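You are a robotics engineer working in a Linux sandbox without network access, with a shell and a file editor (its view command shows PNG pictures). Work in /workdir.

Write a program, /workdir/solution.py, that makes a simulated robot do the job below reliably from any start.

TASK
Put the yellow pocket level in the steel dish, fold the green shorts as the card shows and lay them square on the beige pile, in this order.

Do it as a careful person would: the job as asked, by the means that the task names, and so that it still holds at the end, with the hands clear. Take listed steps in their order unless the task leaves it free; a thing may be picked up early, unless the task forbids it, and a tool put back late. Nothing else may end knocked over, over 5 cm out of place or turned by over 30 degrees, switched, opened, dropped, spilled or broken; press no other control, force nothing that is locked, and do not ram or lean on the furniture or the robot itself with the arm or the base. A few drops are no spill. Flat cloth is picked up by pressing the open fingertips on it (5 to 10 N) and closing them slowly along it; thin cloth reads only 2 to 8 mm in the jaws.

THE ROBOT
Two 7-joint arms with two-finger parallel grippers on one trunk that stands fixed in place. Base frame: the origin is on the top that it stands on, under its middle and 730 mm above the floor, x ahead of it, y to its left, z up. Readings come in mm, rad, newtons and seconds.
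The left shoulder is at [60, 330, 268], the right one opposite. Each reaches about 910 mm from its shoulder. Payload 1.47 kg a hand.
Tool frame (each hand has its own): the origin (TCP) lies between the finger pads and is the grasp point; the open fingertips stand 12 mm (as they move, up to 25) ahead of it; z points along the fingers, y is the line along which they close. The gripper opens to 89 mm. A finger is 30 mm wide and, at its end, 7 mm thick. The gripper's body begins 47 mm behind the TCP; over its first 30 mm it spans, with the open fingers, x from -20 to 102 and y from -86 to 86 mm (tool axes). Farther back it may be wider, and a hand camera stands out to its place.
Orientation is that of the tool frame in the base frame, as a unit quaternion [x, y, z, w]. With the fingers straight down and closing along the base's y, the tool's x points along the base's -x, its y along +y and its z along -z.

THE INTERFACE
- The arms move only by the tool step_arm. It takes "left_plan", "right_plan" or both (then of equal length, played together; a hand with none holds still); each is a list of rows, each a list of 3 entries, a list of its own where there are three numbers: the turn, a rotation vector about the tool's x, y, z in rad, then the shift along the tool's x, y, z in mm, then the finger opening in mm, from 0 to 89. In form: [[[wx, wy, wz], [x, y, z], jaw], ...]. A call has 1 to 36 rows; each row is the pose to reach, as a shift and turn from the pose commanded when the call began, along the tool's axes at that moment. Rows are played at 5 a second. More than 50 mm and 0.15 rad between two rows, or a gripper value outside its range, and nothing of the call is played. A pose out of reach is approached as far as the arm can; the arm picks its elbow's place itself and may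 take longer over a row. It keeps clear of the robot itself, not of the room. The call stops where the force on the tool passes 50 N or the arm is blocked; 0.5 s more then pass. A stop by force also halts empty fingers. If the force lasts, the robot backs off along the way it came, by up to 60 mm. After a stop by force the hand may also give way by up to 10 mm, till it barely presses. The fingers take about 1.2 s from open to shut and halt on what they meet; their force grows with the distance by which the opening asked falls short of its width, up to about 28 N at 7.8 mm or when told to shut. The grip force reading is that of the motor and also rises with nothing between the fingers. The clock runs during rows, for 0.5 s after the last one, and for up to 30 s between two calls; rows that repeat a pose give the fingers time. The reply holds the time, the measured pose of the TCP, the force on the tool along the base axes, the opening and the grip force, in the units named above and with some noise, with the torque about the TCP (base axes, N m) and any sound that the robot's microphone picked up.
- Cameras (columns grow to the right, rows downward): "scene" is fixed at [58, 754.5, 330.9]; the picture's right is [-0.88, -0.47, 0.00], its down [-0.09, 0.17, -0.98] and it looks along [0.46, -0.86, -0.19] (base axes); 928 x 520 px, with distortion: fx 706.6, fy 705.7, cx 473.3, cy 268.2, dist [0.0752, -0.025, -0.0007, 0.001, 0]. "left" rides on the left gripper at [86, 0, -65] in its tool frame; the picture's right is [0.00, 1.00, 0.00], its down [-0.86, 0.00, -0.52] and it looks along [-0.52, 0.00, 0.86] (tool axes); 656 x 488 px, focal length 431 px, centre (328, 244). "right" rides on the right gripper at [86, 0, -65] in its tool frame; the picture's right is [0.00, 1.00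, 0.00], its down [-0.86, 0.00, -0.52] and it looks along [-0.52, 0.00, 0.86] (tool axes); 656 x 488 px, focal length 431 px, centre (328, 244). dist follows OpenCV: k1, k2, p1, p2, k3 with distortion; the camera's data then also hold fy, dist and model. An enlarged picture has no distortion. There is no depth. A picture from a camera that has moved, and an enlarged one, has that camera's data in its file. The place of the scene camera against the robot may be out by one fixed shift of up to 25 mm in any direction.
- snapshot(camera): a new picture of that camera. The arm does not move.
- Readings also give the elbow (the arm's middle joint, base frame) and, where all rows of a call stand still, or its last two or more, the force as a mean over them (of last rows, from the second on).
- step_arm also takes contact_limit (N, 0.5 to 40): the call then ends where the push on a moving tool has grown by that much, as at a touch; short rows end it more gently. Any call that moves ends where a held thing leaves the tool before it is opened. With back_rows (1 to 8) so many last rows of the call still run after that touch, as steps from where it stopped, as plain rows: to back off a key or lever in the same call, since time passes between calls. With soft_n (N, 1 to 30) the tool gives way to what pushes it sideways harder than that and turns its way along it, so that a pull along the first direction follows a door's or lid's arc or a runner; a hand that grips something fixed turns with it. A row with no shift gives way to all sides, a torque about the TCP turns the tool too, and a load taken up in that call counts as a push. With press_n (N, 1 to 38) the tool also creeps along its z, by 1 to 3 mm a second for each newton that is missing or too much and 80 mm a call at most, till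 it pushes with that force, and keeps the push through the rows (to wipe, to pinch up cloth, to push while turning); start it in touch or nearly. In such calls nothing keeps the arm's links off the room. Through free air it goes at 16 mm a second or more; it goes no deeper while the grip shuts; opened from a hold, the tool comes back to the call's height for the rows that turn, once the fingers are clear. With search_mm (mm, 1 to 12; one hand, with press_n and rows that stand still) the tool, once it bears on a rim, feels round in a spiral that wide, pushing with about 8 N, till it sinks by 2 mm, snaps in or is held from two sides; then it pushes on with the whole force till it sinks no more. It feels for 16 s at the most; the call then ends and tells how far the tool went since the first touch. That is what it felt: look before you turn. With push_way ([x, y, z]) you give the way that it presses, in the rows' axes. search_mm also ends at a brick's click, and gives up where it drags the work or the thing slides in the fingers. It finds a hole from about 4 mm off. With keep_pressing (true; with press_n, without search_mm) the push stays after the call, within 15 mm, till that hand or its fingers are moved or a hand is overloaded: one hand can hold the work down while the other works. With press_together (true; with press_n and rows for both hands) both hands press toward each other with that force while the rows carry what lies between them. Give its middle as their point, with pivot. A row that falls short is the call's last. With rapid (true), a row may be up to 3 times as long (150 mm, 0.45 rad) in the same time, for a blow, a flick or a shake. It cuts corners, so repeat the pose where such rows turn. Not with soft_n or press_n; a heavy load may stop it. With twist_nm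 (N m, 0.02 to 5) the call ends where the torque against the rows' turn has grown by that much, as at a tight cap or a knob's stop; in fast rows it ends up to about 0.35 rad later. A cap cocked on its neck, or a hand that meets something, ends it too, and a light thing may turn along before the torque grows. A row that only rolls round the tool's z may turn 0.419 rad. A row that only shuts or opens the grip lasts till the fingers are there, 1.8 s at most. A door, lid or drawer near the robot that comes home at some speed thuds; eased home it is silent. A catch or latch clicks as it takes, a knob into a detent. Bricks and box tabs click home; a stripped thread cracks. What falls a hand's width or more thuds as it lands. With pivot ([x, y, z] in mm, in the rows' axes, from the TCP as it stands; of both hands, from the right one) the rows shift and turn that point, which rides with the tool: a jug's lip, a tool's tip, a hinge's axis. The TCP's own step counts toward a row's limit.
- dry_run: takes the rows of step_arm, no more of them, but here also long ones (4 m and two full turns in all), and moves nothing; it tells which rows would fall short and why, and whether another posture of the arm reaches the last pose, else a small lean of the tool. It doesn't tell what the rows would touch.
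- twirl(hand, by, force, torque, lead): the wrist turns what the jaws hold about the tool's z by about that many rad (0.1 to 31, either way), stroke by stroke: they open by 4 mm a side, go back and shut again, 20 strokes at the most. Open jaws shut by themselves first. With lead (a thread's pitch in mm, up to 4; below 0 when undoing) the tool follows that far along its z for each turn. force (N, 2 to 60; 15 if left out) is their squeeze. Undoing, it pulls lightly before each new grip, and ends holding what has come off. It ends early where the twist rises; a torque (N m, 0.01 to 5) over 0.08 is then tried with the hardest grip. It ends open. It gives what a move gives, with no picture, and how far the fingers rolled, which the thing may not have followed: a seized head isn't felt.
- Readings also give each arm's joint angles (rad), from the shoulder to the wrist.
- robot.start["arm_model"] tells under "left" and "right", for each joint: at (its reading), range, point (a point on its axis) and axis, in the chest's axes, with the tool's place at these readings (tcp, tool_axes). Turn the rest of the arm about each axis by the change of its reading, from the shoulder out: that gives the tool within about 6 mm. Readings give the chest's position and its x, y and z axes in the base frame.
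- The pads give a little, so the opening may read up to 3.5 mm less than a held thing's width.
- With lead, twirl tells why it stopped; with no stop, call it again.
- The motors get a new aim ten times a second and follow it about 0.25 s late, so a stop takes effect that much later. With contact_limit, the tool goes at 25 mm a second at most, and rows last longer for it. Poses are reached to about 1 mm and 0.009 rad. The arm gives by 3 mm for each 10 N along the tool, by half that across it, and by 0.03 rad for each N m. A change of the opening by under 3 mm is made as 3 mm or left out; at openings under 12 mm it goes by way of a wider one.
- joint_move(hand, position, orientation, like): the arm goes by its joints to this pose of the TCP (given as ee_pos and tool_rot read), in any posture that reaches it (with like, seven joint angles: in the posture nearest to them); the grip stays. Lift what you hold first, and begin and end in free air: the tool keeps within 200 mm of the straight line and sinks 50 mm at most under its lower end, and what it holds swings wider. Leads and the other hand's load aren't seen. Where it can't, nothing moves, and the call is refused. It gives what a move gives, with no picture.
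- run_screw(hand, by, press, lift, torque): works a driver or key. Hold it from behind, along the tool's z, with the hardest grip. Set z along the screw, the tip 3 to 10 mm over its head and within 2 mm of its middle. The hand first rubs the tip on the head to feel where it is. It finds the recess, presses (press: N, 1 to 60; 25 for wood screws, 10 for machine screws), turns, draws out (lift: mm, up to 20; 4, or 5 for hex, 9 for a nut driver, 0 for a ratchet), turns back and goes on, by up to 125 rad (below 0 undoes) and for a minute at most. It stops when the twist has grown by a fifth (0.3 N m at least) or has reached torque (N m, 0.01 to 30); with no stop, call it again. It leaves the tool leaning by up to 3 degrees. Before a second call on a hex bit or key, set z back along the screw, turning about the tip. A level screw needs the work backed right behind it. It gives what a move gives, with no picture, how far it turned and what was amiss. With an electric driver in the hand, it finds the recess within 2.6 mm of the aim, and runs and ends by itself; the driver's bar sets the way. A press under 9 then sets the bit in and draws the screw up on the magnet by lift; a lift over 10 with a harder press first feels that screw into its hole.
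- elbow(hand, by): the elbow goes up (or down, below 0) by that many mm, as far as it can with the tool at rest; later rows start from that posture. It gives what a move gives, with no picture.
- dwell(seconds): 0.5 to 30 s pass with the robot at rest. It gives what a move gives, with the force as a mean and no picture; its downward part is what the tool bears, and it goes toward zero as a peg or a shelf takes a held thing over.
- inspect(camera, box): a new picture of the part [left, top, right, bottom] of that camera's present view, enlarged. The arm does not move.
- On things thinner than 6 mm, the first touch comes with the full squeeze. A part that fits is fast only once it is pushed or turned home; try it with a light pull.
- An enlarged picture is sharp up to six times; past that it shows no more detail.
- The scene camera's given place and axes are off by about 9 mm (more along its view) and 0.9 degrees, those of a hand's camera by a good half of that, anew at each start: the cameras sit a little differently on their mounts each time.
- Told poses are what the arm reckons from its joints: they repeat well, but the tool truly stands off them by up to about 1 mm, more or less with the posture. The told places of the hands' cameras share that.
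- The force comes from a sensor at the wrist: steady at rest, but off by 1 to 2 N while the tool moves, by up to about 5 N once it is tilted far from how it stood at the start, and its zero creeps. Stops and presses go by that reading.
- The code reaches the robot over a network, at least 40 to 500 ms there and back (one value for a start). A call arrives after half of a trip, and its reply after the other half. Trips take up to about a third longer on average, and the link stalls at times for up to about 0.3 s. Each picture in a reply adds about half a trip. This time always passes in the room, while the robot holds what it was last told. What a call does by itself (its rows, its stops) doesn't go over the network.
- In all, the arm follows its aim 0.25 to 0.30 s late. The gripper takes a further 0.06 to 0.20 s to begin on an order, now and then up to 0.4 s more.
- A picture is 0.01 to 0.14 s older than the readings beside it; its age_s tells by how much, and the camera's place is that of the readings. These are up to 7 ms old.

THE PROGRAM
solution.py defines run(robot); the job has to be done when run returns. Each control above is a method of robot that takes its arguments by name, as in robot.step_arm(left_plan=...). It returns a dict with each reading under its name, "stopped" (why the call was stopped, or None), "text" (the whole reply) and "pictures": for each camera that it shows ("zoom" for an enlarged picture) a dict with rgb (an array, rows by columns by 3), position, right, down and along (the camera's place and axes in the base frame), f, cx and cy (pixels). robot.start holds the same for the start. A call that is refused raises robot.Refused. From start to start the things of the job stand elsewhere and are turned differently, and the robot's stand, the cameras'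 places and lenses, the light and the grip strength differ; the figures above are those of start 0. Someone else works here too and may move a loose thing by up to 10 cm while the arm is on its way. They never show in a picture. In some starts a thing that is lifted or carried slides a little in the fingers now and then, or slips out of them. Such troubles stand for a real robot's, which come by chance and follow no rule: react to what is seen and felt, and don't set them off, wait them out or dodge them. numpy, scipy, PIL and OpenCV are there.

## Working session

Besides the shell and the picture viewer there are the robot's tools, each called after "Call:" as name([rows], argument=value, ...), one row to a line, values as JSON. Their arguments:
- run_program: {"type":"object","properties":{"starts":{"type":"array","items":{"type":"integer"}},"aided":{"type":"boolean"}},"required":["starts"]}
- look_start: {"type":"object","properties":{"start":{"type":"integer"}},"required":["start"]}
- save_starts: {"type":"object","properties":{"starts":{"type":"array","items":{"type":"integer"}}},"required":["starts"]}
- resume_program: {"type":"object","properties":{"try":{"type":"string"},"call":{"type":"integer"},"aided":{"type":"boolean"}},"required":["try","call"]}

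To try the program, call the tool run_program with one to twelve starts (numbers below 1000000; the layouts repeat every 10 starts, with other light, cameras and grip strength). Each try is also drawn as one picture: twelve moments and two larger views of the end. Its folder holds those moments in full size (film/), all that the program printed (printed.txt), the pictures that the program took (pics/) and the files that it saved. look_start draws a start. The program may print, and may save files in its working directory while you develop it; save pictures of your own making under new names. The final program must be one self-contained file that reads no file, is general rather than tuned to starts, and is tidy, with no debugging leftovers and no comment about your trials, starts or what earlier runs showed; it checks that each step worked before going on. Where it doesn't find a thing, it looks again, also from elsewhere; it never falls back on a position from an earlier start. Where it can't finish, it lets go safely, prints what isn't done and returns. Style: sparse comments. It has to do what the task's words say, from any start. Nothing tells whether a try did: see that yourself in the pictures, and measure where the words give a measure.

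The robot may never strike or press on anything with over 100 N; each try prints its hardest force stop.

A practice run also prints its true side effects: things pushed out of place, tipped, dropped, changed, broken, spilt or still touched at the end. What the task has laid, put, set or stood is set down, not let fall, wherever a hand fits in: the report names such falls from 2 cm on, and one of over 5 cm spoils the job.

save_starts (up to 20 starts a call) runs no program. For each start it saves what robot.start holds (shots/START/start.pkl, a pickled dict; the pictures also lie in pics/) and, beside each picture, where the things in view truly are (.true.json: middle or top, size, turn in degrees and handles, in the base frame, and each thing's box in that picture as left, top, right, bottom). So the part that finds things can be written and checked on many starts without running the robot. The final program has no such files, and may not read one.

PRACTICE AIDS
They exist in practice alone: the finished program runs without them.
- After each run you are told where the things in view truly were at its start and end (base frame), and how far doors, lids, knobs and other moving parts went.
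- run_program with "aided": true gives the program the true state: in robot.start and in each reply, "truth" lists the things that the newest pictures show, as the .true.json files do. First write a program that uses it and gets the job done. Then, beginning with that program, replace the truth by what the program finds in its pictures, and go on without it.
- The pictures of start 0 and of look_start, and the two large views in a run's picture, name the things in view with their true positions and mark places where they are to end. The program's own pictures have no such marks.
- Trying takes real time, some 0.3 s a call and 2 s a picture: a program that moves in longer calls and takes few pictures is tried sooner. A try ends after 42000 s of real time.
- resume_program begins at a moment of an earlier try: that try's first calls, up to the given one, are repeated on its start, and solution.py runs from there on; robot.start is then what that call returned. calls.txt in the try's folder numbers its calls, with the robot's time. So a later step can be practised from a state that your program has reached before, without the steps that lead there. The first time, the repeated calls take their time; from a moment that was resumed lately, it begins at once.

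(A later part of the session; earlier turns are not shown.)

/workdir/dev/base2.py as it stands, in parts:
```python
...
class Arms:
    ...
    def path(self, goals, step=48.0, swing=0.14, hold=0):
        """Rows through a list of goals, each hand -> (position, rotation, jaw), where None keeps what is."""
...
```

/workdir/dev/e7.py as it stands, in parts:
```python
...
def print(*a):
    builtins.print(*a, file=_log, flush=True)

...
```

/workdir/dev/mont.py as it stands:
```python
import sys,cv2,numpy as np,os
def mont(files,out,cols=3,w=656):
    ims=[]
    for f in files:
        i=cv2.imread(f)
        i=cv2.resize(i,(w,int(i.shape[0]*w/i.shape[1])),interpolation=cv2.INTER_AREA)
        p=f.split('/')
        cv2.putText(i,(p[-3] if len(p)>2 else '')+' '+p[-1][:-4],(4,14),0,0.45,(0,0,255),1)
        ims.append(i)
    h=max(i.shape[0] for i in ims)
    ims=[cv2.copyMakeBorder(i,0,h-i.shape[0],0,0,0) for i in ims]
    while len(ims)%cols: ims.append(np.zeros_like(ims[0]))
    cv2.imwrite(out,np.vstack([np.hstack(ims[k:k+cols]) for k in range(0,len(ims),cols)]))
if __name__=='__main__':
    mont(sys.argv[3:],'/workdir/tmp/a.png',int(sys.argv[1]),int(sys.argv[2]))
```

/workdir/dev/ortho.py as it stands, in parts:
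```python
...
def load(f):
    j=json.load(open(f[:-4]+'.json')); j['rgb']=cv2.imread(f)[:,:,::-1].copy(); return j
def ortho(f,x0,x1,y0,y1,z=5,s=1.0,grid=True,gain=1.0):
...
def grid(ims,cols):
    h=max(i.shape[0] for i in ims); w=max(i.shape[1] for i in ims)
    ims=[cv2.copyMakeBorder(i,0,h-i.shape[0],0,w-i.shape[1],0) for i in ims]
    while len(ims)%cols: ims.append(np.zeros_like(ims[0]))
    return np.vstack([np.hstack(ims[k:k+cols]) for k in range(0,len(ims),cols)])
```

```bash
cd /workdir; ls runs | tail -40; ls runs/013_start46 runs/013_start46/pics; cat runs/013_start46/log.txt | cut -c1-260; ls start0/pics
```

```text
007_start16
007_start26
007_start36
007_start46
007_start56
007_start6
007_start66
007_start76
007_start86
007_start96
008_start6
009_start16
010_start20
010_start21
010_start22
010_start23
010_start24
010_start25
010_start26
010_start27
010_start28
010_start29
011_start36
011_start46
011_start56
012_start36
012_start46
012_start56
013_start106
013_start116
013_start16
013_start26
013_start36
013_start46
013_start56
013_start6
013_start66
013_start76
013_start86
013_start96
runs/013_start46:
B.png
C.png
calls.txt
film
film.png
log.txt
pics
printed.txt
solution.py

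runs/013_start46/pics:
000_left.json
000_left.png
000_right.json
000_right.png
000_scene.json
000_scene.png
004_right.json
004_right.png
011_right.json
011_right.png
013_right.json
013_right.png
021_right.json
021_right.png
023_right.json
023_right.png
026_right.json
026_right.png
034_left.json
034_left.png
036_left.json
036_left.png
042_scene.json
042_scene.png
043_left.json
043_left.png
049_left.json
049_left.png
059_scene.json
059_scene.png
060_right.json
060_right.png
066_left.json
066_left.png
variant 4 kind 2 C 60 7 35 D 50 7 20 E 105 35
level t=11.7 real=44 | l [300, 400, 400] gap 88.8 F [0.0, 0.3, -0.4] | r [277, -65, 30] gap 33.6 F [0.7, 0.2, 3.6]
   stopped: stopped in row 3 (right hand): the held thing left the tool; the commanded pose is now the measured one
level placed t=15.2 real=57 | l [300, 400, 400] gap 88.8 F [-0.2, 0.0, -0.4] | r [278, -74, 200] gap 59.9 F [0.0, 0.3, 0.0]
level t=20.2 real=80 | l [300, 400, 400] gap 88.8 F [0.0, -0.1, -0.3] | r [239, -95, 29] gap 17.9 F [0.0, 0.1, 0.1]
level placed t=26.3 real=110 | l [300, 400, 400] gap 88.8 F [-0.1, 0.6, -0.3] | r [323, -266, 201] gap 59.9 F [0.1, 0.2, 0.3]
   T  c [302.0, 158.0, 27.0] own [[271.0, 183.0, 1.0], [240.0, 81.0, 1.0], [432.0, 109.0, 2.0], [342.0, 224.0, 1.0]] neck [396.0, 256.0, 1.0] top 97.0 open 0.24
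W1 [456.  111.1] [-26.9  96.3] [434.4 121.7] -90.0
low t=32.1 real=180 | l [300, 400, 400] gap 88.8 F [0.3, 0.3, -0.2] | r [436, 122, 31] gap 63.3 F [0.1, 0.3, 0.3]
pinched t=37.3 real=523 | l [300, 400, 400] gap 88.8 F [0.2, 0.5, -0.4] | r [438, 124, 29] gap 8.4 F [-0.5, 0.2, 7.0]
up t=41.7 real=773 | l [300, 400, 400] gap 88.8 F [0.1, 0.5, -0.1] | r [359, 152, 445] gap 3.1 F [0.1, 0.2, -1.7]
laid t=45.0 real=930 | l [300, 400, 400] gap 88.8 F [0.1, 0.1, -0.5] | r [358, -132, 47] gap 3.1 F [-0.1, 0.8, 0.0]
   T  c [350.0, 94.0, 23.0] own [[288.0, 186.0, 1.0], [345.0, 28.0, 1.0], [373.0, -139.0, 5.0], [492.0, 117.0, 13.0]] neck [478.0, 30.0, 3.0] top 72.0 open 0.29
W2 [509.5  81.5] [-53.2 -84.7] [485.8  77.5] 90.0
low t=51.1 real=1259 | l [486, 76, 31] gap 64.4 F [-0.1, 0.3, -0.3] | r [358, -131, 47] gap 3.1 F [-0.2, 0.7, 0.2]
pinched t=55.4 real=1512 | l [485, 71, 28] gap 7.6 F [-2.6, -5.5, 5.8] | r [360, -129, 48] gap 3.1 F [2.5, 5.5, -0.4]
hung t=59.1 real=1727 | l [249, 184, 525] gap 7.3 F [0.1, -3.4, -2.0] | r [249, -62, 527] gap 3.1 F [-0.3, 3.6, -1.1]
   T  c [213.0, 83.0, 304.0] own [[173.0, 236.0, 60.0], [202.0, -77.0, 72.0], [271.0, -42.0, 498.0], [247.0, 196.0, 500.0]] neck [267.0, 153.0, 491.0] top 527.0 open 0.16
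spread t=64.0 real=1977 | l [548, 187, 31] gap 7.3 F [-0.4, -3.7, 0.2] | r [546, -61, 32] gap 3.1 F [-1.2, 4.5, 2.0]
free t=68.0 real=2103 | l [548, 189, 151] gap 88.8 F [0.4, 0.1, 0.0] | r [546, -66, 150] gap 88.5 F [0.1, 0.0, -0.1]
   T B c [339.0, 91.0, 11.0] own [[109.0, 229.0, 1.0], [145.0, -99.0, 2.0], [566.0, -40.0, 5.0], [525.0, 230.0, 17.0]] neck [565.0, 152.0, 2.0] top 53.0 open 0.69
C grips [539.  86.] [160.  95.]
low t=80.6 real=2173 | l [160, 95, 26] gap 84.8 F [0.0, 0.0, -0.1] | r [539, 88, 32] gap 59.9 F [-0.2, 0.1, -0.2]
pinched t=86.1 real=2336 | l [161, 92, 29] gap 5.9 F [-0.2, 1.1, 7.3] | r [541, 89, 29] gap 7.6 F [-0.5, -0.1, 6.7]
hung C t=88.9 real=2426 | l [165, -88, 341] gap 5.3 F [0.8, 0.2, -1.9] | r [545, -91, 340] gap 6.7 F [-0.5, 0.2, -1.0]
span 398 t=89.8 real=2451 | l [156, -88, 341] gap 5.3 F [1.9, 0.1, -2.0] | r [554, -91, 340] gap 6.7 F [-1.8, 0.2, -0.7]
span 405 t=90.7 real=2475 | l [153, -88, 341] gap 5.3 F [2.6, 0.0, -1.6] | r [557, -91, 339] gap 6.7 F [-2.8, 0.3, -0.6]
   T  c [336.0, -90.0, 238.0] own [[94.0, -101.0, 187.0], [121.0, -110.0, 142.0], [571.0, -107.0, 199.0], [527.0, -63.0, 191.0]] neck [576.0, -85.0, 268.0] top 357.0 open 0.18
   !! left hand : row 2 (row 2: the arm would meet the other arm; short by 3.0 mm and 0.0 rad)
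laid C t=92.3 real=2524 | l [153, -180, 332] gap 5.3 F [2.2, 0.0, -1.5] | r [557, -186, 330] gap 6.7 F [-2.4, -0.1, -1.0]
   !! left hand : row 4 (row 4: the arm would meet the other arm; short by 9.0 mm and 0.0 rad)
free t=95.0 real=2586 | l [152, -181, 347] gap 40.3 F [0.0, 0.4, -0.4] | r [558, -186, 354] gap 40.0 F [-0.2, 0.0, 0.0]
   T C c [331.0, -194.0, 21.0] own [[79.0, -187.0, 2.0], [140.0, -232.0, 5.0], [564.0, -235.0, 6.0], [508.0, -142.0, 2.0]] neck [564.0, -169.0, 20.0] top 69.0 open 0.29
D grips [ 298. -120.] [ 298. -240.]
000_left.json
000_left.png
000_right.json
000_right.png
000_scene.json
000_scene.png
```

```bash
cd /workdir; python3 dev/mont.py 4 440 runs/013_start{6,16,26,36,46,56,66,76,86,96,106,116}/B.png
```

```text
(no output)
```

View /workdir/tmp/a.png

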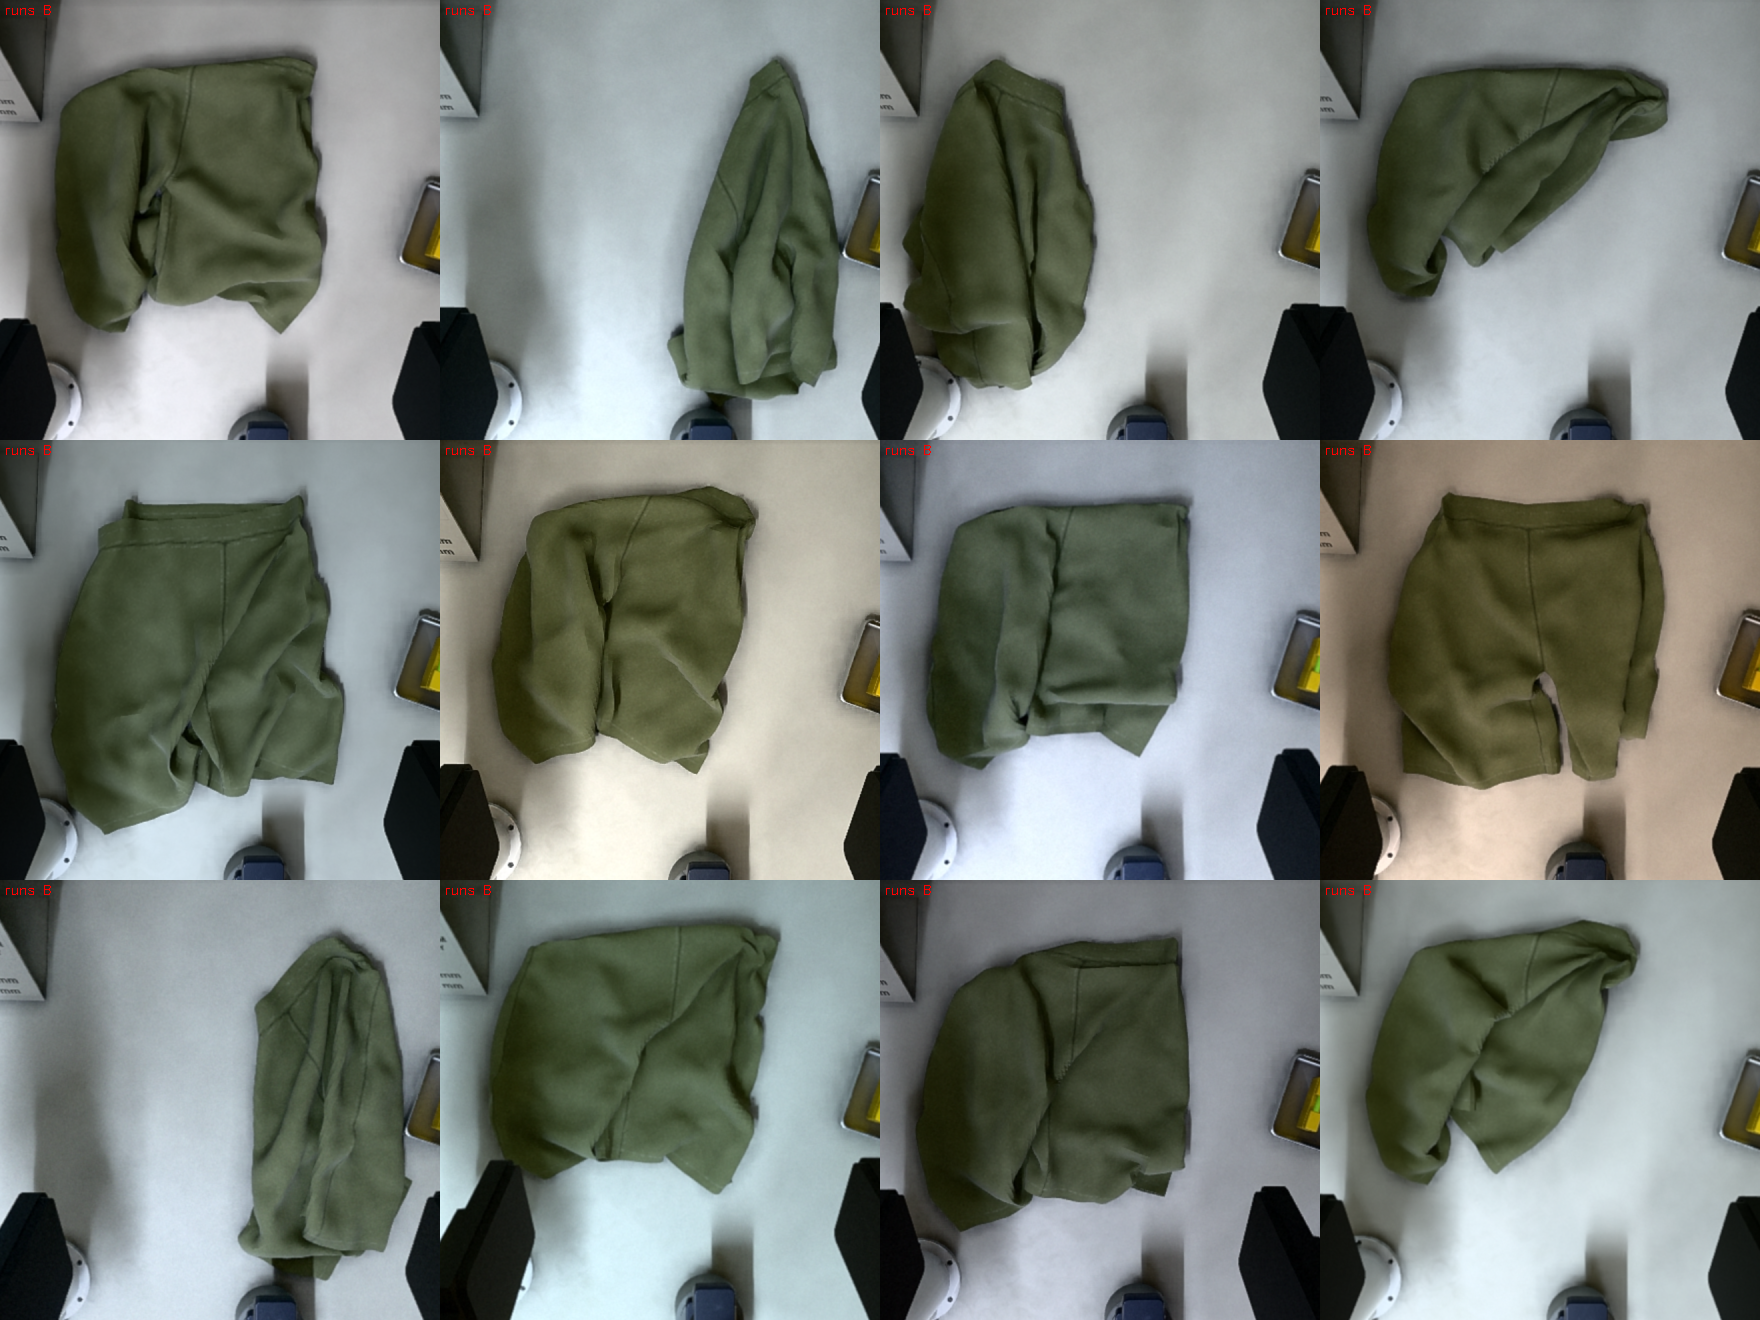

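```bash
cd /workdir; ls runs/010_start26/pics runs/010_start26; python3 - <<'E'
import sys; sys.path.insert(0,'dev')
from ortho import *
import glob
fs=sorted(glob.glob('runs/010_start26/pics/*left.png'))
print(fs)
ims=[]
for s in (26,22,20,28):
    fs=sorted(glob.glob(f'runs/010_start{s}/pics/*left.png'))
    c={26:(302,158),22:(338,153),20:(326,-117),28:(338,-16)}[s]
    ims.append(ortho(fs[1],c[0]-220,c[0]+220,c[1]-220,c[1]+220,z=10,s=1.6,gain=1.3))
cv2.imwrite('tmp/a.png',grid(ims,2))
E
```

```text
runs/010_start26:
calls.txt
film
film.png
log.txt
pics
printed.txt
solution.py
truth.json

runs/010_start26/pics:
000_left.json
000_left.png
000_right.json
000_right.png
000_scene.json
000_scene.png
003_right.json
003_right.png
006_left.json
006_left.png
008_left.json
008_left.png
011_left.json
011_left.png
014_left.json
014_left.png
['runs/010_start26/pics/000_left.png', 'runs/010_start26/pics/006_left.png', 'runs/010_start26/pics/008_left.png', 'runs/010_start26/pics/011_left.png', 'runs/010_start26/pics/014_left.png']
```

View /workdir/tmp/a.png

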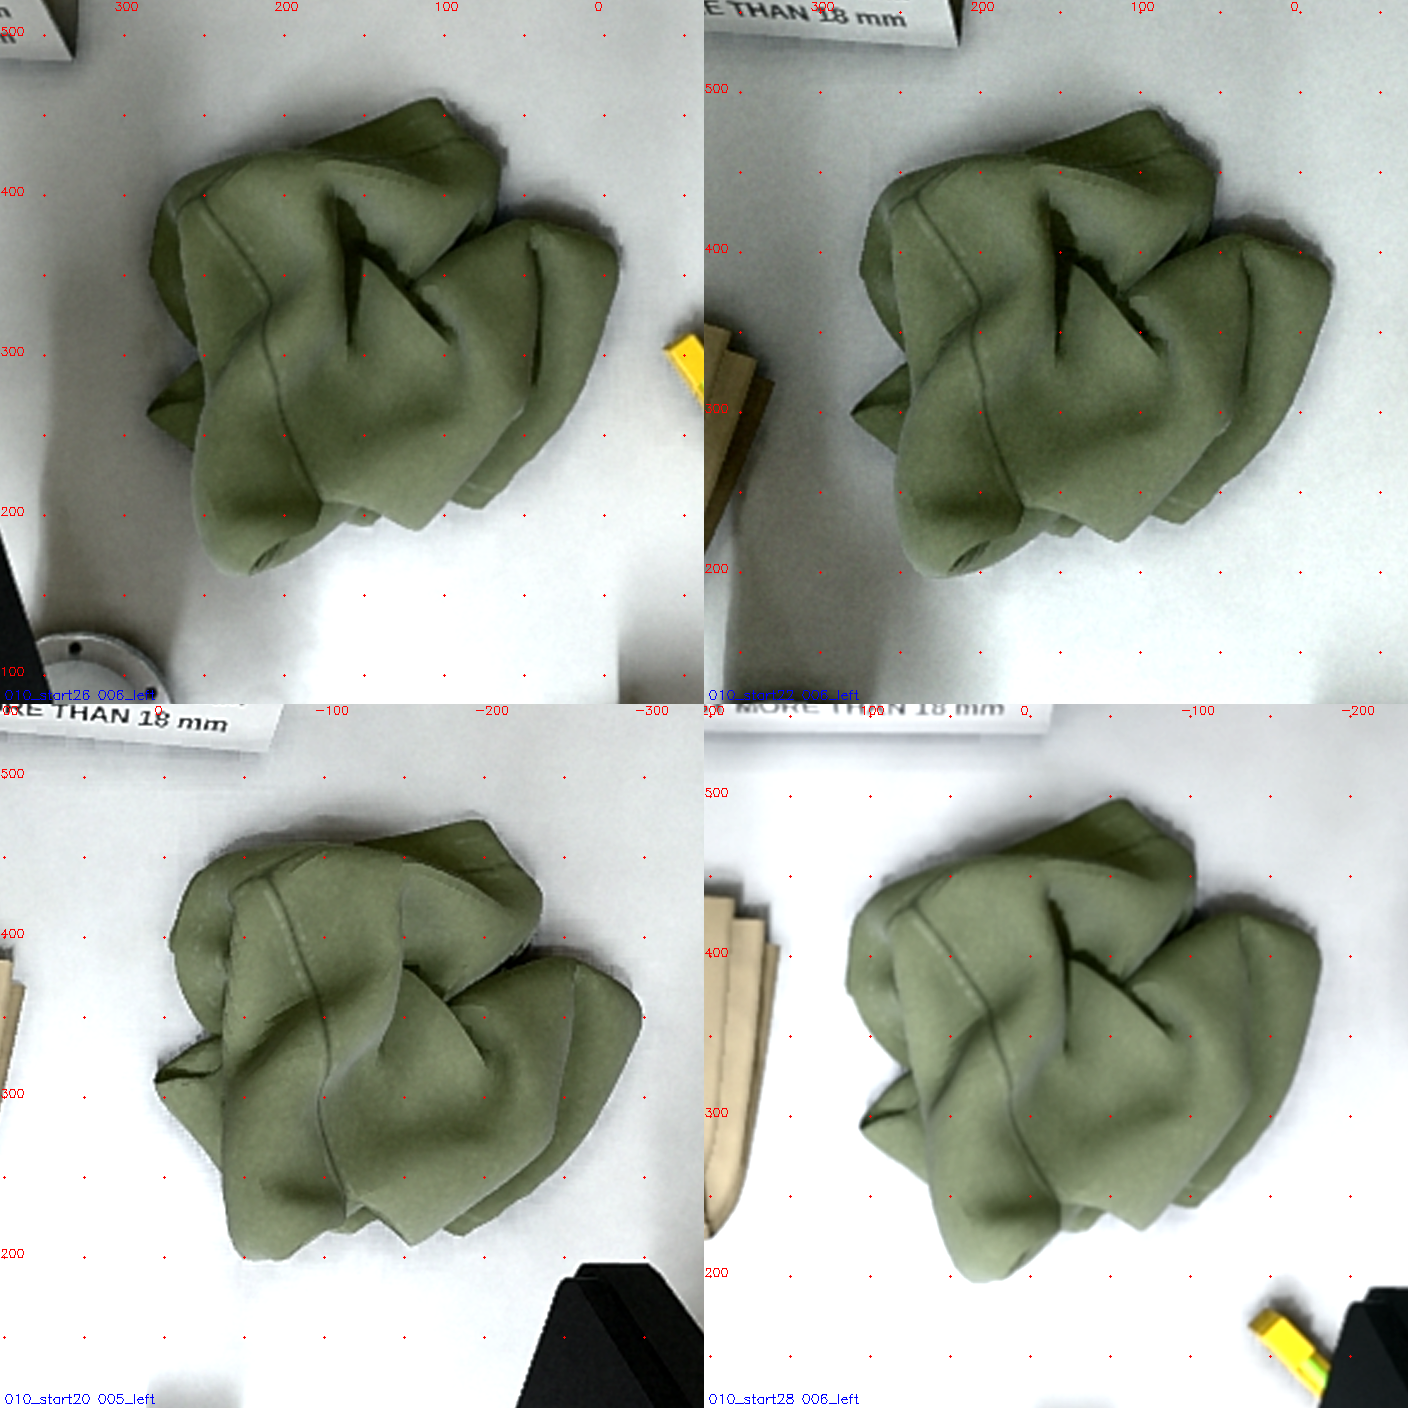

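View /workdir/start0/pics/000_scene.png

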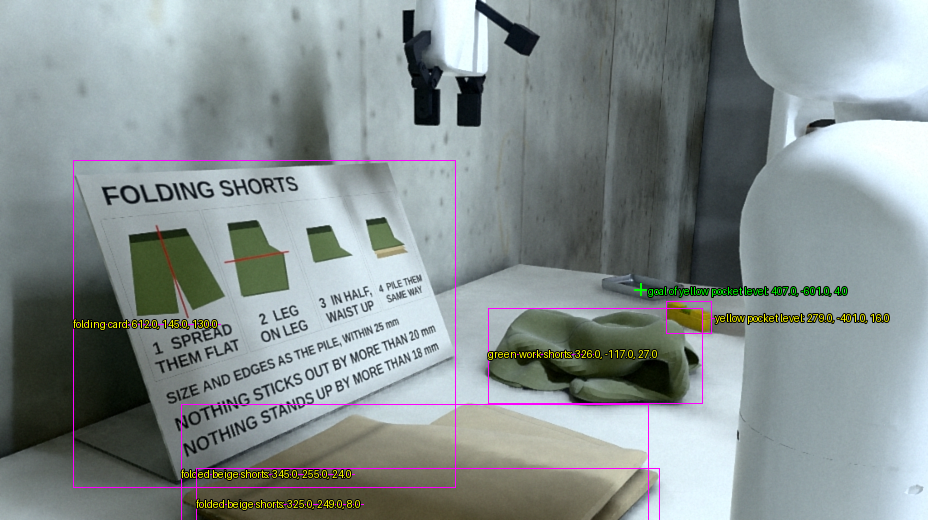

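```bash
cd /workdir; ls runs/010_start20/pics; python3 dev/mont.py 3 656 runs/010_start20/pics/0{05,07,10,13}_left.png runs/010_start22/pics/0{08,11}_left.png 2>&1 | tail -1
```

```text
000_left.json
000_left.png
000_right.json
000_right.png
000_scene.json
000_scene.png
003_right.json
003_right.png
005_left.json
005_left.png
008_left.json
008_left.png
010_left.json
010_left.png
013_left.json
013_left.png
AttributeError: 'NoneType' object has no attribute 'shape'
```

View /workdir/tmp/a.png

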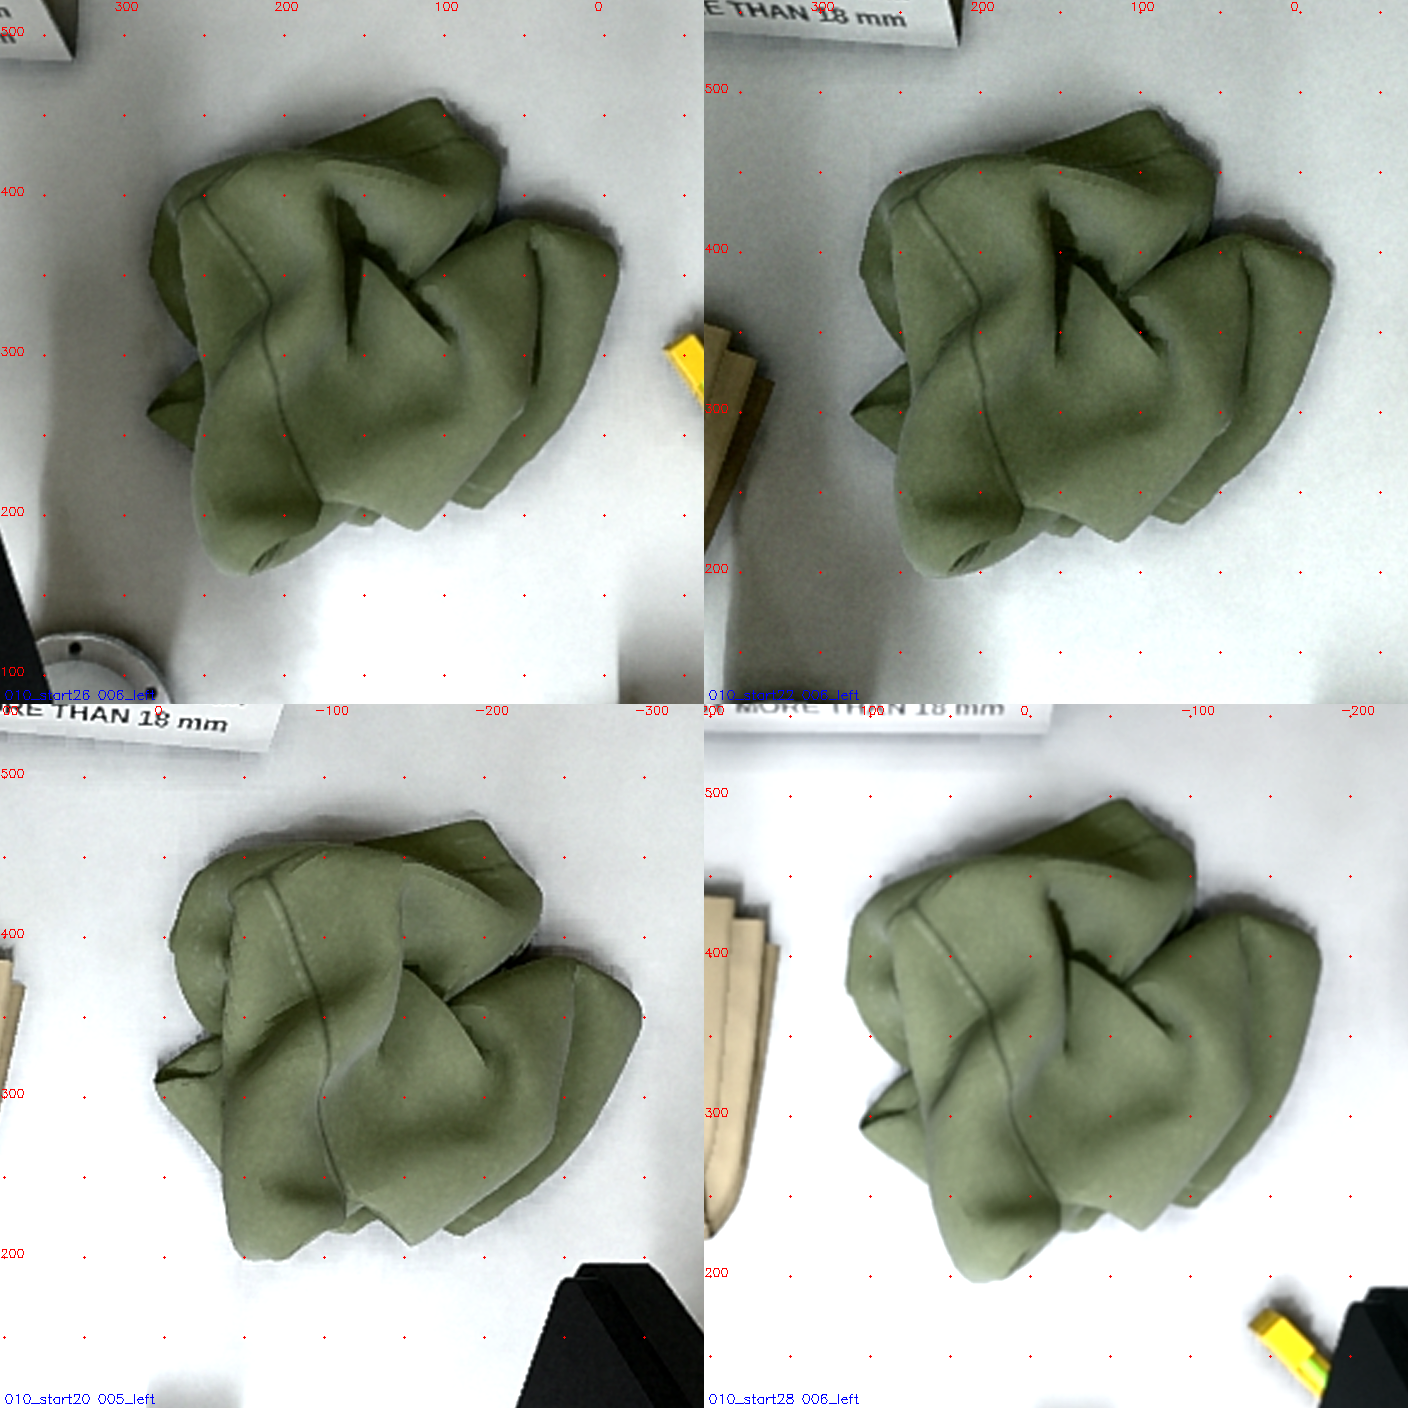

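```bash
cd /workdir; python3 dev/mont.py 3 656 runs/010_start20/pics/0{05,08,10,13}_left.png runs/010_start22/pics/0{08,11}_left.png 2>&1 | tail -1
```

```text
(no output)
```

View /workdir/tmp/a.png

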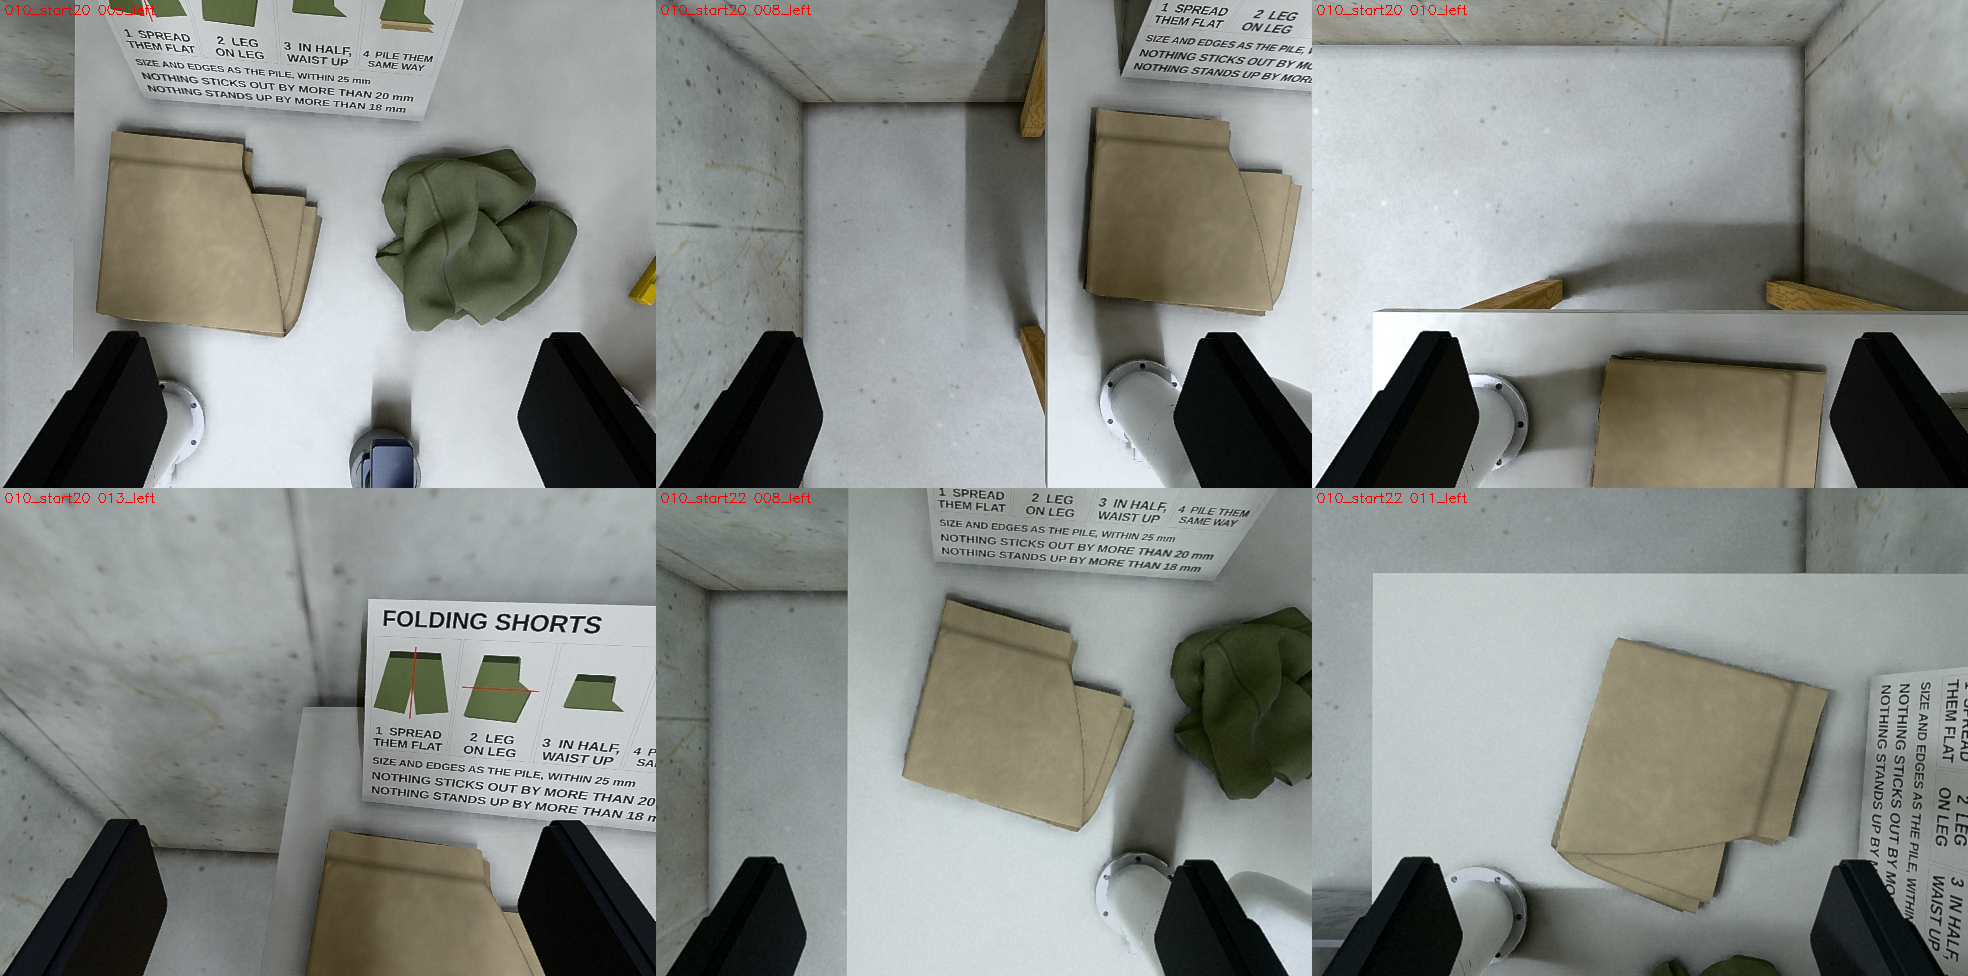

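```bash
cd /workdir; python3 - <<'E'
import json
t=json.load(open('runs/010_start26/truth.json'))
print(type(t), len(t))
def show(t):
    for e in t: print(e)
if isinstance(t,dict):
    for k in list(t)[:2]: print(k); show(t[k])
else:
    if isinstance(t[0],list):
        for x in t[:3]: show(x); print()
    else: show(t)
E
cat runs/013_start76/printed.txt | head -30; cat runs/013_start76/log.txt | cut -c1-250
```

```text
<class 'list'> 5
{'name': 'yellow pocket level', 'centre': [276.0, -66.0, 16.0], 'size': [80.0, 18.0, 31.0], 'yaw': -144.0, 'tilt': 0, 'foot_top_z': [0.0, 31.0]}
{'name': 'steel dish', 'top': [323.0, -267.0, 4.0], 'size': [94.0, 124.0], 'yaw': -109.0}
{'name': 'green work shorts', 'centre': [302.0, 158.0, 27.0], 'corners': [[458.0, 103.0, 4.0], [392.0, 280.0, 2.0], [174.0, 221.0, 65.0], [275.0, 16.0, 11.0]], 'top_z': 97.0, 'own_corners': [[271.0, 183.0, 1.0], [240.0, 81.0, 1.0], [432.0, 109.0, 2.0], [342.0, 224.0, 1.0]], 'lies_open': 0.24, 'neck': [396.0, 256.0, 1.0]}
{'name': 'folding card', 'centre': [570.0, 542.0, 130.0], 'size': [420.0, 161.0, 259.0], 'yaw': -92.0, 'tilt': 0, 'foot_top_z': [0.0, 259.0]}

{'name': 'yellow pocket level', 'centre': [276.0, -66.0, 16.0], 'size': [80.0, 18.0, 31.0], 'yaw': -144.0, 'tilt': 0, 'foot_top_z': [0.0, 31.0]}
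{'name': 'steel dish', 'top': [323.0, -267.0, 4.0], 'size': [94.0, 124.0], 'yaw': -109.0}
{'name': 'green work shorts', 'centre': [302.0, 158.0, 27.0], 'corners': [[458.0, 103.0, 4.0], [392.0, 280.0, 2.0], [174.0, 221.0, 65.0], [275.0, 16.0, 11.0]], 'top_z': 97.0, 'own_corners': [[271.0, 183.0, 1.0], [240.0, 81.0, 1.0], [432.0, 109.0, 2.0], [342.0, 224.0, 1.0]], 'lies_open': 0.24, 'neck': [396.0, 256.0, 1.0]}

{'name': 'yellow pocket level', 'centre': [276.0, -66.0, 16.0], 'size': [80.0, 18.0, 31.0], 'yaw': -144.0, 'tilt': 0, 'foot_top_z': [0.0, 31.0]}
{'name': 'steel dish', 'top': [323.0, -267.0, 4.0], 'size': [94.0, 124.0], 'yaw': -109.0}
{'name': 'green work shorts', 'centre': [302.0, 158.0, 27.0], 'corners': [[458.0, 103.0, 4.0], [392.0, 280.0, 2.0], [174.0, 221.0, 65.0], [275.0, 16.0, 11.0]], 'top_z': 97.0, 'own_corners': [[271.0, 183.0, 1.0], [240.0, 81.0, 1.0], [432.0, 109.0, 2.0], [342.0, 224.0, 1.0]], 'lies_open': 0.24, 'neck': [396.0, 256.0, 1.0]}

variant 7 kind 2 C 85 10 35 D 80 10 25 E 75 0
level t=11.8 real=44 | l [300, 400, 400] gap 88.8 F [0.1, -0.2, -0.3] | r [276, -66, 30] gap 18.0 F [0.1, 0.2, 0.4]
   stopped: stopped in row 7 (right hand): the held thing left the tool; the commanded pose is now the measured one
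level placed t=17.1 real=65 | l [300, 400, 400] gap 88.8 F [-0.1, -0.1, -0.2] | r [308, -203, 200] gap 60.4 F [0.2, 0.0, 0.1]
level t=22.9 real=87 | l [300, 400, 400] gap 88.8 F [0.1, -0.2, -0.3] | r [297, -152, 29] gap 18.0 F [0.1, 0.2, 0.4]
   stopped: stopped in row 5 (right hand): the held thing left the tool; the commanded pose is now the measured one
level placed t=28.0 real=107 | l [300, 400, 400] gap 88.8 F [0.1, -0.1, -0.1] | r [313, -224, 200] gap 60.0 F [0.1, 0.2, 0.1]
level t=33.7 real=131 | l [300, 400, 400] gap 88.8 F [0.3, 0.1, -0.3] | r [296, -153, 30] gap 18.0 F [0.1, 0.0, 0.3]
level placed t=39.9 real=160 | l [300, 400, 400] gap 88.8 F [0.2, 0.0, -0.2] | r [323, -267, 201] gap 60.4 F [0.0, 0.1, 0.2]
   T  c [302.0, 158.0, 27.0] own [[271.0, 183.0, 1.0], [240.0, 81.0, 1.0], [432.0, 109.0, 2.0], [342.0, 224.0, 1.0]] neck [396.0, 256.0, 1.0] top 97.0 open 0.24
W1 [396.9  48.5] [85.1 52.5] [401.   72.2] -90.0
low t=48.1 real=225 | l [300, 400, 400] gap 88.8 F [0.2, -0.2, -0.2] | r [402, 72, 30] gap 63.6 F [-0.1, 0.5, 1.7]
pinched t=52.5 real=542 | l [300, 400, 400] gap 88.8 F [0.4, 0.2, -0.1] | r [403, 73, 29] gap 7.2 F [1.3, 0.5, 6.8]
up t=55.4 real=730 | l [300, 400, 400] gap 88.8 F [0.2, 0.0, -0.1] | r [361, 151, 446] gap 6.0 F [0.1, 0.0, -1.7]
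laid t=58.8 real=899 | l [300, 400, 400] gap 88.8 F [0.2, -0.3, 0.1] | r [359, -132, 47] gap 6.0 F [-0.3, 0.7, 0.0]
   T  c [325.0, 100.0, 25.0] own [[283.0, 184.0, 1.0], [383.0, 157.0, 6.0], [376.0, -118.0, 1.0], [429.0, 189.0, 2.0]] neck [368.0, 46.0, 6.0] top 88.0 open 0.29
W2 [474.1 155.9] [-22.5 -97.4] [452.9 144.4] 90.0
low t=65.1 real=1304 | l [452, 144, 30] gap 64.0 F [0.0, -0.2, 0.2] | r [358, -131, 47] gap 6.0 F [0.0, 0.6, 0.1]
pinched t=69.5 real=1581 | l [453, 143, 28] gap 3.6 F [-0.5, -0.1, 6.3] | r [358, -131, 47] gap 6.0 F [0.5, 1.6, 0.0]
hung t=73.4 real=1805 | l [248, 185, 526] gap 3.2 F [0.1, -0.3, -1.3] | r [251, -64, 527] gap 6.0 F [0.1, 0.4, -1.2]
span 268 t=74.4 real=1853 | l [249, 194, 526] gap 3.2 F [0.1, -0.2, -1.0] | r [252, -73, 526] gap 6.0 F [0.1, 0.3, -1.1]
span 286 t=75.4 real=1898 | l [248, 203, 526] gap 3.2 F [-0.3, -3.2, -0.6] | r [252, -80, 527] gap 6.4 F [0.2, 3.5, -1.1]
   T  c [221.0, 55.0, 324.0] own [[244.0, 234.0, 74.0], [217.0, -88.0, 136.0], [246.0, -76.0, 471.0], [274.0, 181.0, 469.0]] neck [257.0, 25.0, 388.0] top 528.0 open 0.17
spread t=80.8 real=2109 | l [547, 202, 32] gap 3.2 F [-0.5, -3.0, 0.6] | r [546, -82, 32] gap 6.4 F [-1.2, 2.9, 3.8]
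free t=85.0 real=2208 | l [547, 204, 151] gap 88.8 F [0.1, 0.0, -0.1] | r [547, -84, 150] gap 88.8 F [0.0, -0.2, 0.0]
   T B c [358.0, 62.0, 13.0] own [[178.0, 234.0, 2.0], [242.0, -66.0, 2.0], [535.0, -53.0, 2.0], [527.0, 176.0, 4.0]] neck [438.0, 35.0, 2.0] top 45.0 open 0.62
C grips [539.  65.] [192.  83.]
low t=96.9 real=2252 | l [192, 82, 26] gap 84.8 F [0.3, 0.0, 0.6] | r [538, 65, 25] gap 84.8 F [-0.2, 0.1, 0.1]
pinched t=102.1 real=2399 | l [193, 80, 28] gap 7.2 F [0.0, -0.9, 9.5] | r [541, 67, 27] gap 6.8 F [-0.4, -0.9, 10.2]
hung C t=104.9 real=2477 | l [199, -89, 340] gap 6.4 F [0.9, 0.2, -1.2] | r [546, -90, 339] gap 6.4 F [-0.7, 0.1, -0.8]
span 366 t=106.0 real=2507 | l [190, -88, 340] gap 6.4 F [1.1, -0.2, -1.4] | r [555, -90, 338] gap 6.4 F [-1.2, 0.0, -1.0]
span 373 t=107.2 real=2535 | l [186, -89, 341] gap 6.4 F [1.3, -0.1, -1.3] | r [558, -90, 338] gap 6.4 F [-1.2, 0.0, -1.0]
span 378 t=108.1 real=2559 | l [184, -89, 340] gap 6.4 F [1.6, -0.1, -1.0] | r [560, -89, 338] gap 6.4 F [-1.5, -0.1, -0.9]
   T  c [368.0, -90.0, 181.0] own [[139.0, -105.0, 189.0], [256.0, -103.0, 2.0], [546.0, -73.0, 177.0], [475.0, -84.0, 172.0]] neck [425.0, -121.0, 87.0] top 348.0 open 0.21
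laid C t=112.3 real=2670 | l [180, 143, 33] gap 6.4 F [0.8, -1.2, 1.1] | r [558, 139, 29] gap 6.0 F [-0.6, -1.5, 3.0]
free t=115.5 real=2726 | l [181, 142, 153] gap 88.8 F [0.1, 0.2, 0.0] | r [558, 140, 148] gap 88.4 F [-0.3, 0.0, 0.0]
   T C c [367.0, 3.0, 15.0] own [[117.0, 30.0, 8.0], [255.0, -142.0, 2.0], [573.0, 2.0, 1.0], [483.0, -8.0, 19.0]] neck [434.0, -68.0, 35.0] top 52.0 open 0.52
D grips [320. 109.] [ 320. -151.]
low t=127.7 real=2773 | l [320, 109, 27] gap 80.4 F [0.3, 0.2, 0.2] | r [320, -151, 27] gap 79.6 F [0.0, -0.2, 0.5]
pinched t=132.9 real=2911 | l [322, 107, 28] gap 10.4 F [-0.2, -0.1, 10.7] | r [322, -149, 28] gap 6.0 F [0.7, -0.5, 9.1]
hung D t=136.3 real=2976 | l [330, 230, 341] gap 9.6 F [-0.1, -0.2, -2.0] | r [329, -29, 341] gap 5.6 F [-0.2, -0.1, -0.5]
span 273 t=137.3 real=2993 | l [330, 238, 341] gap 9.6 F [0.1, -0.8, -2.1] | r [329, -38, 340] gap 5.6 F [0.0, 0.4, -0.5]
span 280 t=138.4 real=3015 | l [330, 242, 341] gap 9.6 F [0.0, -1.1, -1.9] | r [329, -41, 340] gap 5.6 F [-0.2, 1.0, -0.4]
   T  c [327.0, 168.0, 201.0] own [[307.0, 301.0, 59.0], [315.0, -29.0, 289.0], [377.0, 135.0, 20.0], [352.0, 232.0, 88.0]] neck [321.0, 147.0, 103.0] top 352.0 open 0.19
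laid D t=143.5 real=3118 | l [212, 557, 71] gap 9.6 F [2.2, 0.2, 1.7] | r [213, 274, 68] gap 5.6 F [0.0, 0.4, 0.3]
free t=147.8 real=3225 | l [212, 557, 71] gap 9.6 F [1.8, 0.3, 1.6] | r [273, 123, 158] gap 88.8 F [0.0, -0.4, 0.4]
   T  c [307.0, 484.0, 28.0] own [[402.0, 607.0, 2.0], [182.0, 291.0, 2.0], [459.0, 442.0, 3.0], [403.0, 559.0, 28.0]] neck [411.0, 456.0, 19.0] top 75.0 open 0.4
dragged t=154.2 real=3368 | l [72, 741, 68] gap 9.6 F [1.2, -1.9, 1.2] | r [260, -380, 380] gap 88.8 F [-0.2, -0.2, 0.4]
free t=157.8 real=3410 | l [72, 741, 186] gap 88.8 F [0.0, -0.2, -0.2] | r [260, -380, 380] gap 88.8 F [-0.1, -0.2, 0.5]
   T E c [168.0, 625.0, 46.0] own [[331.0, 690.0, 39.0], [63.0, 443.0, 5.0], [321.0, 551.0, 45.0], [263.0, 678.0, 62.0]] neck [261.0, 584.0, 67.0] top 86.0 open 0.36
 t=160.9 real=3419 | l [180, 590, 460] gap 88.8 F [0.1, -0.1, -0.4] | r [260, -380, 380] gap 88.8 F [-0.1, -0.1, 0.4]
```

```bash
cd /workdir; python3 - <<'E'
import sys; sys.path.insert(0,'dev')
from ortho import *
import glob
ims=[]
for s in (6,16,26,36,46,56,66,76,86,96,106,116):
    log=open(f'runs/013_start{s}/calls.txt').read().split('\n')
    fs=sorted(glob.glob(f'runs/013_start{s}/pics/*left.png'))
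    ims.append(ortho(fs[1],130,600,-190,360,z=10,s=0.85,gain=1.3))
cv2.imwrite('tmp/a.png',grid(ims,4))
E
```

```text
(no output)
```

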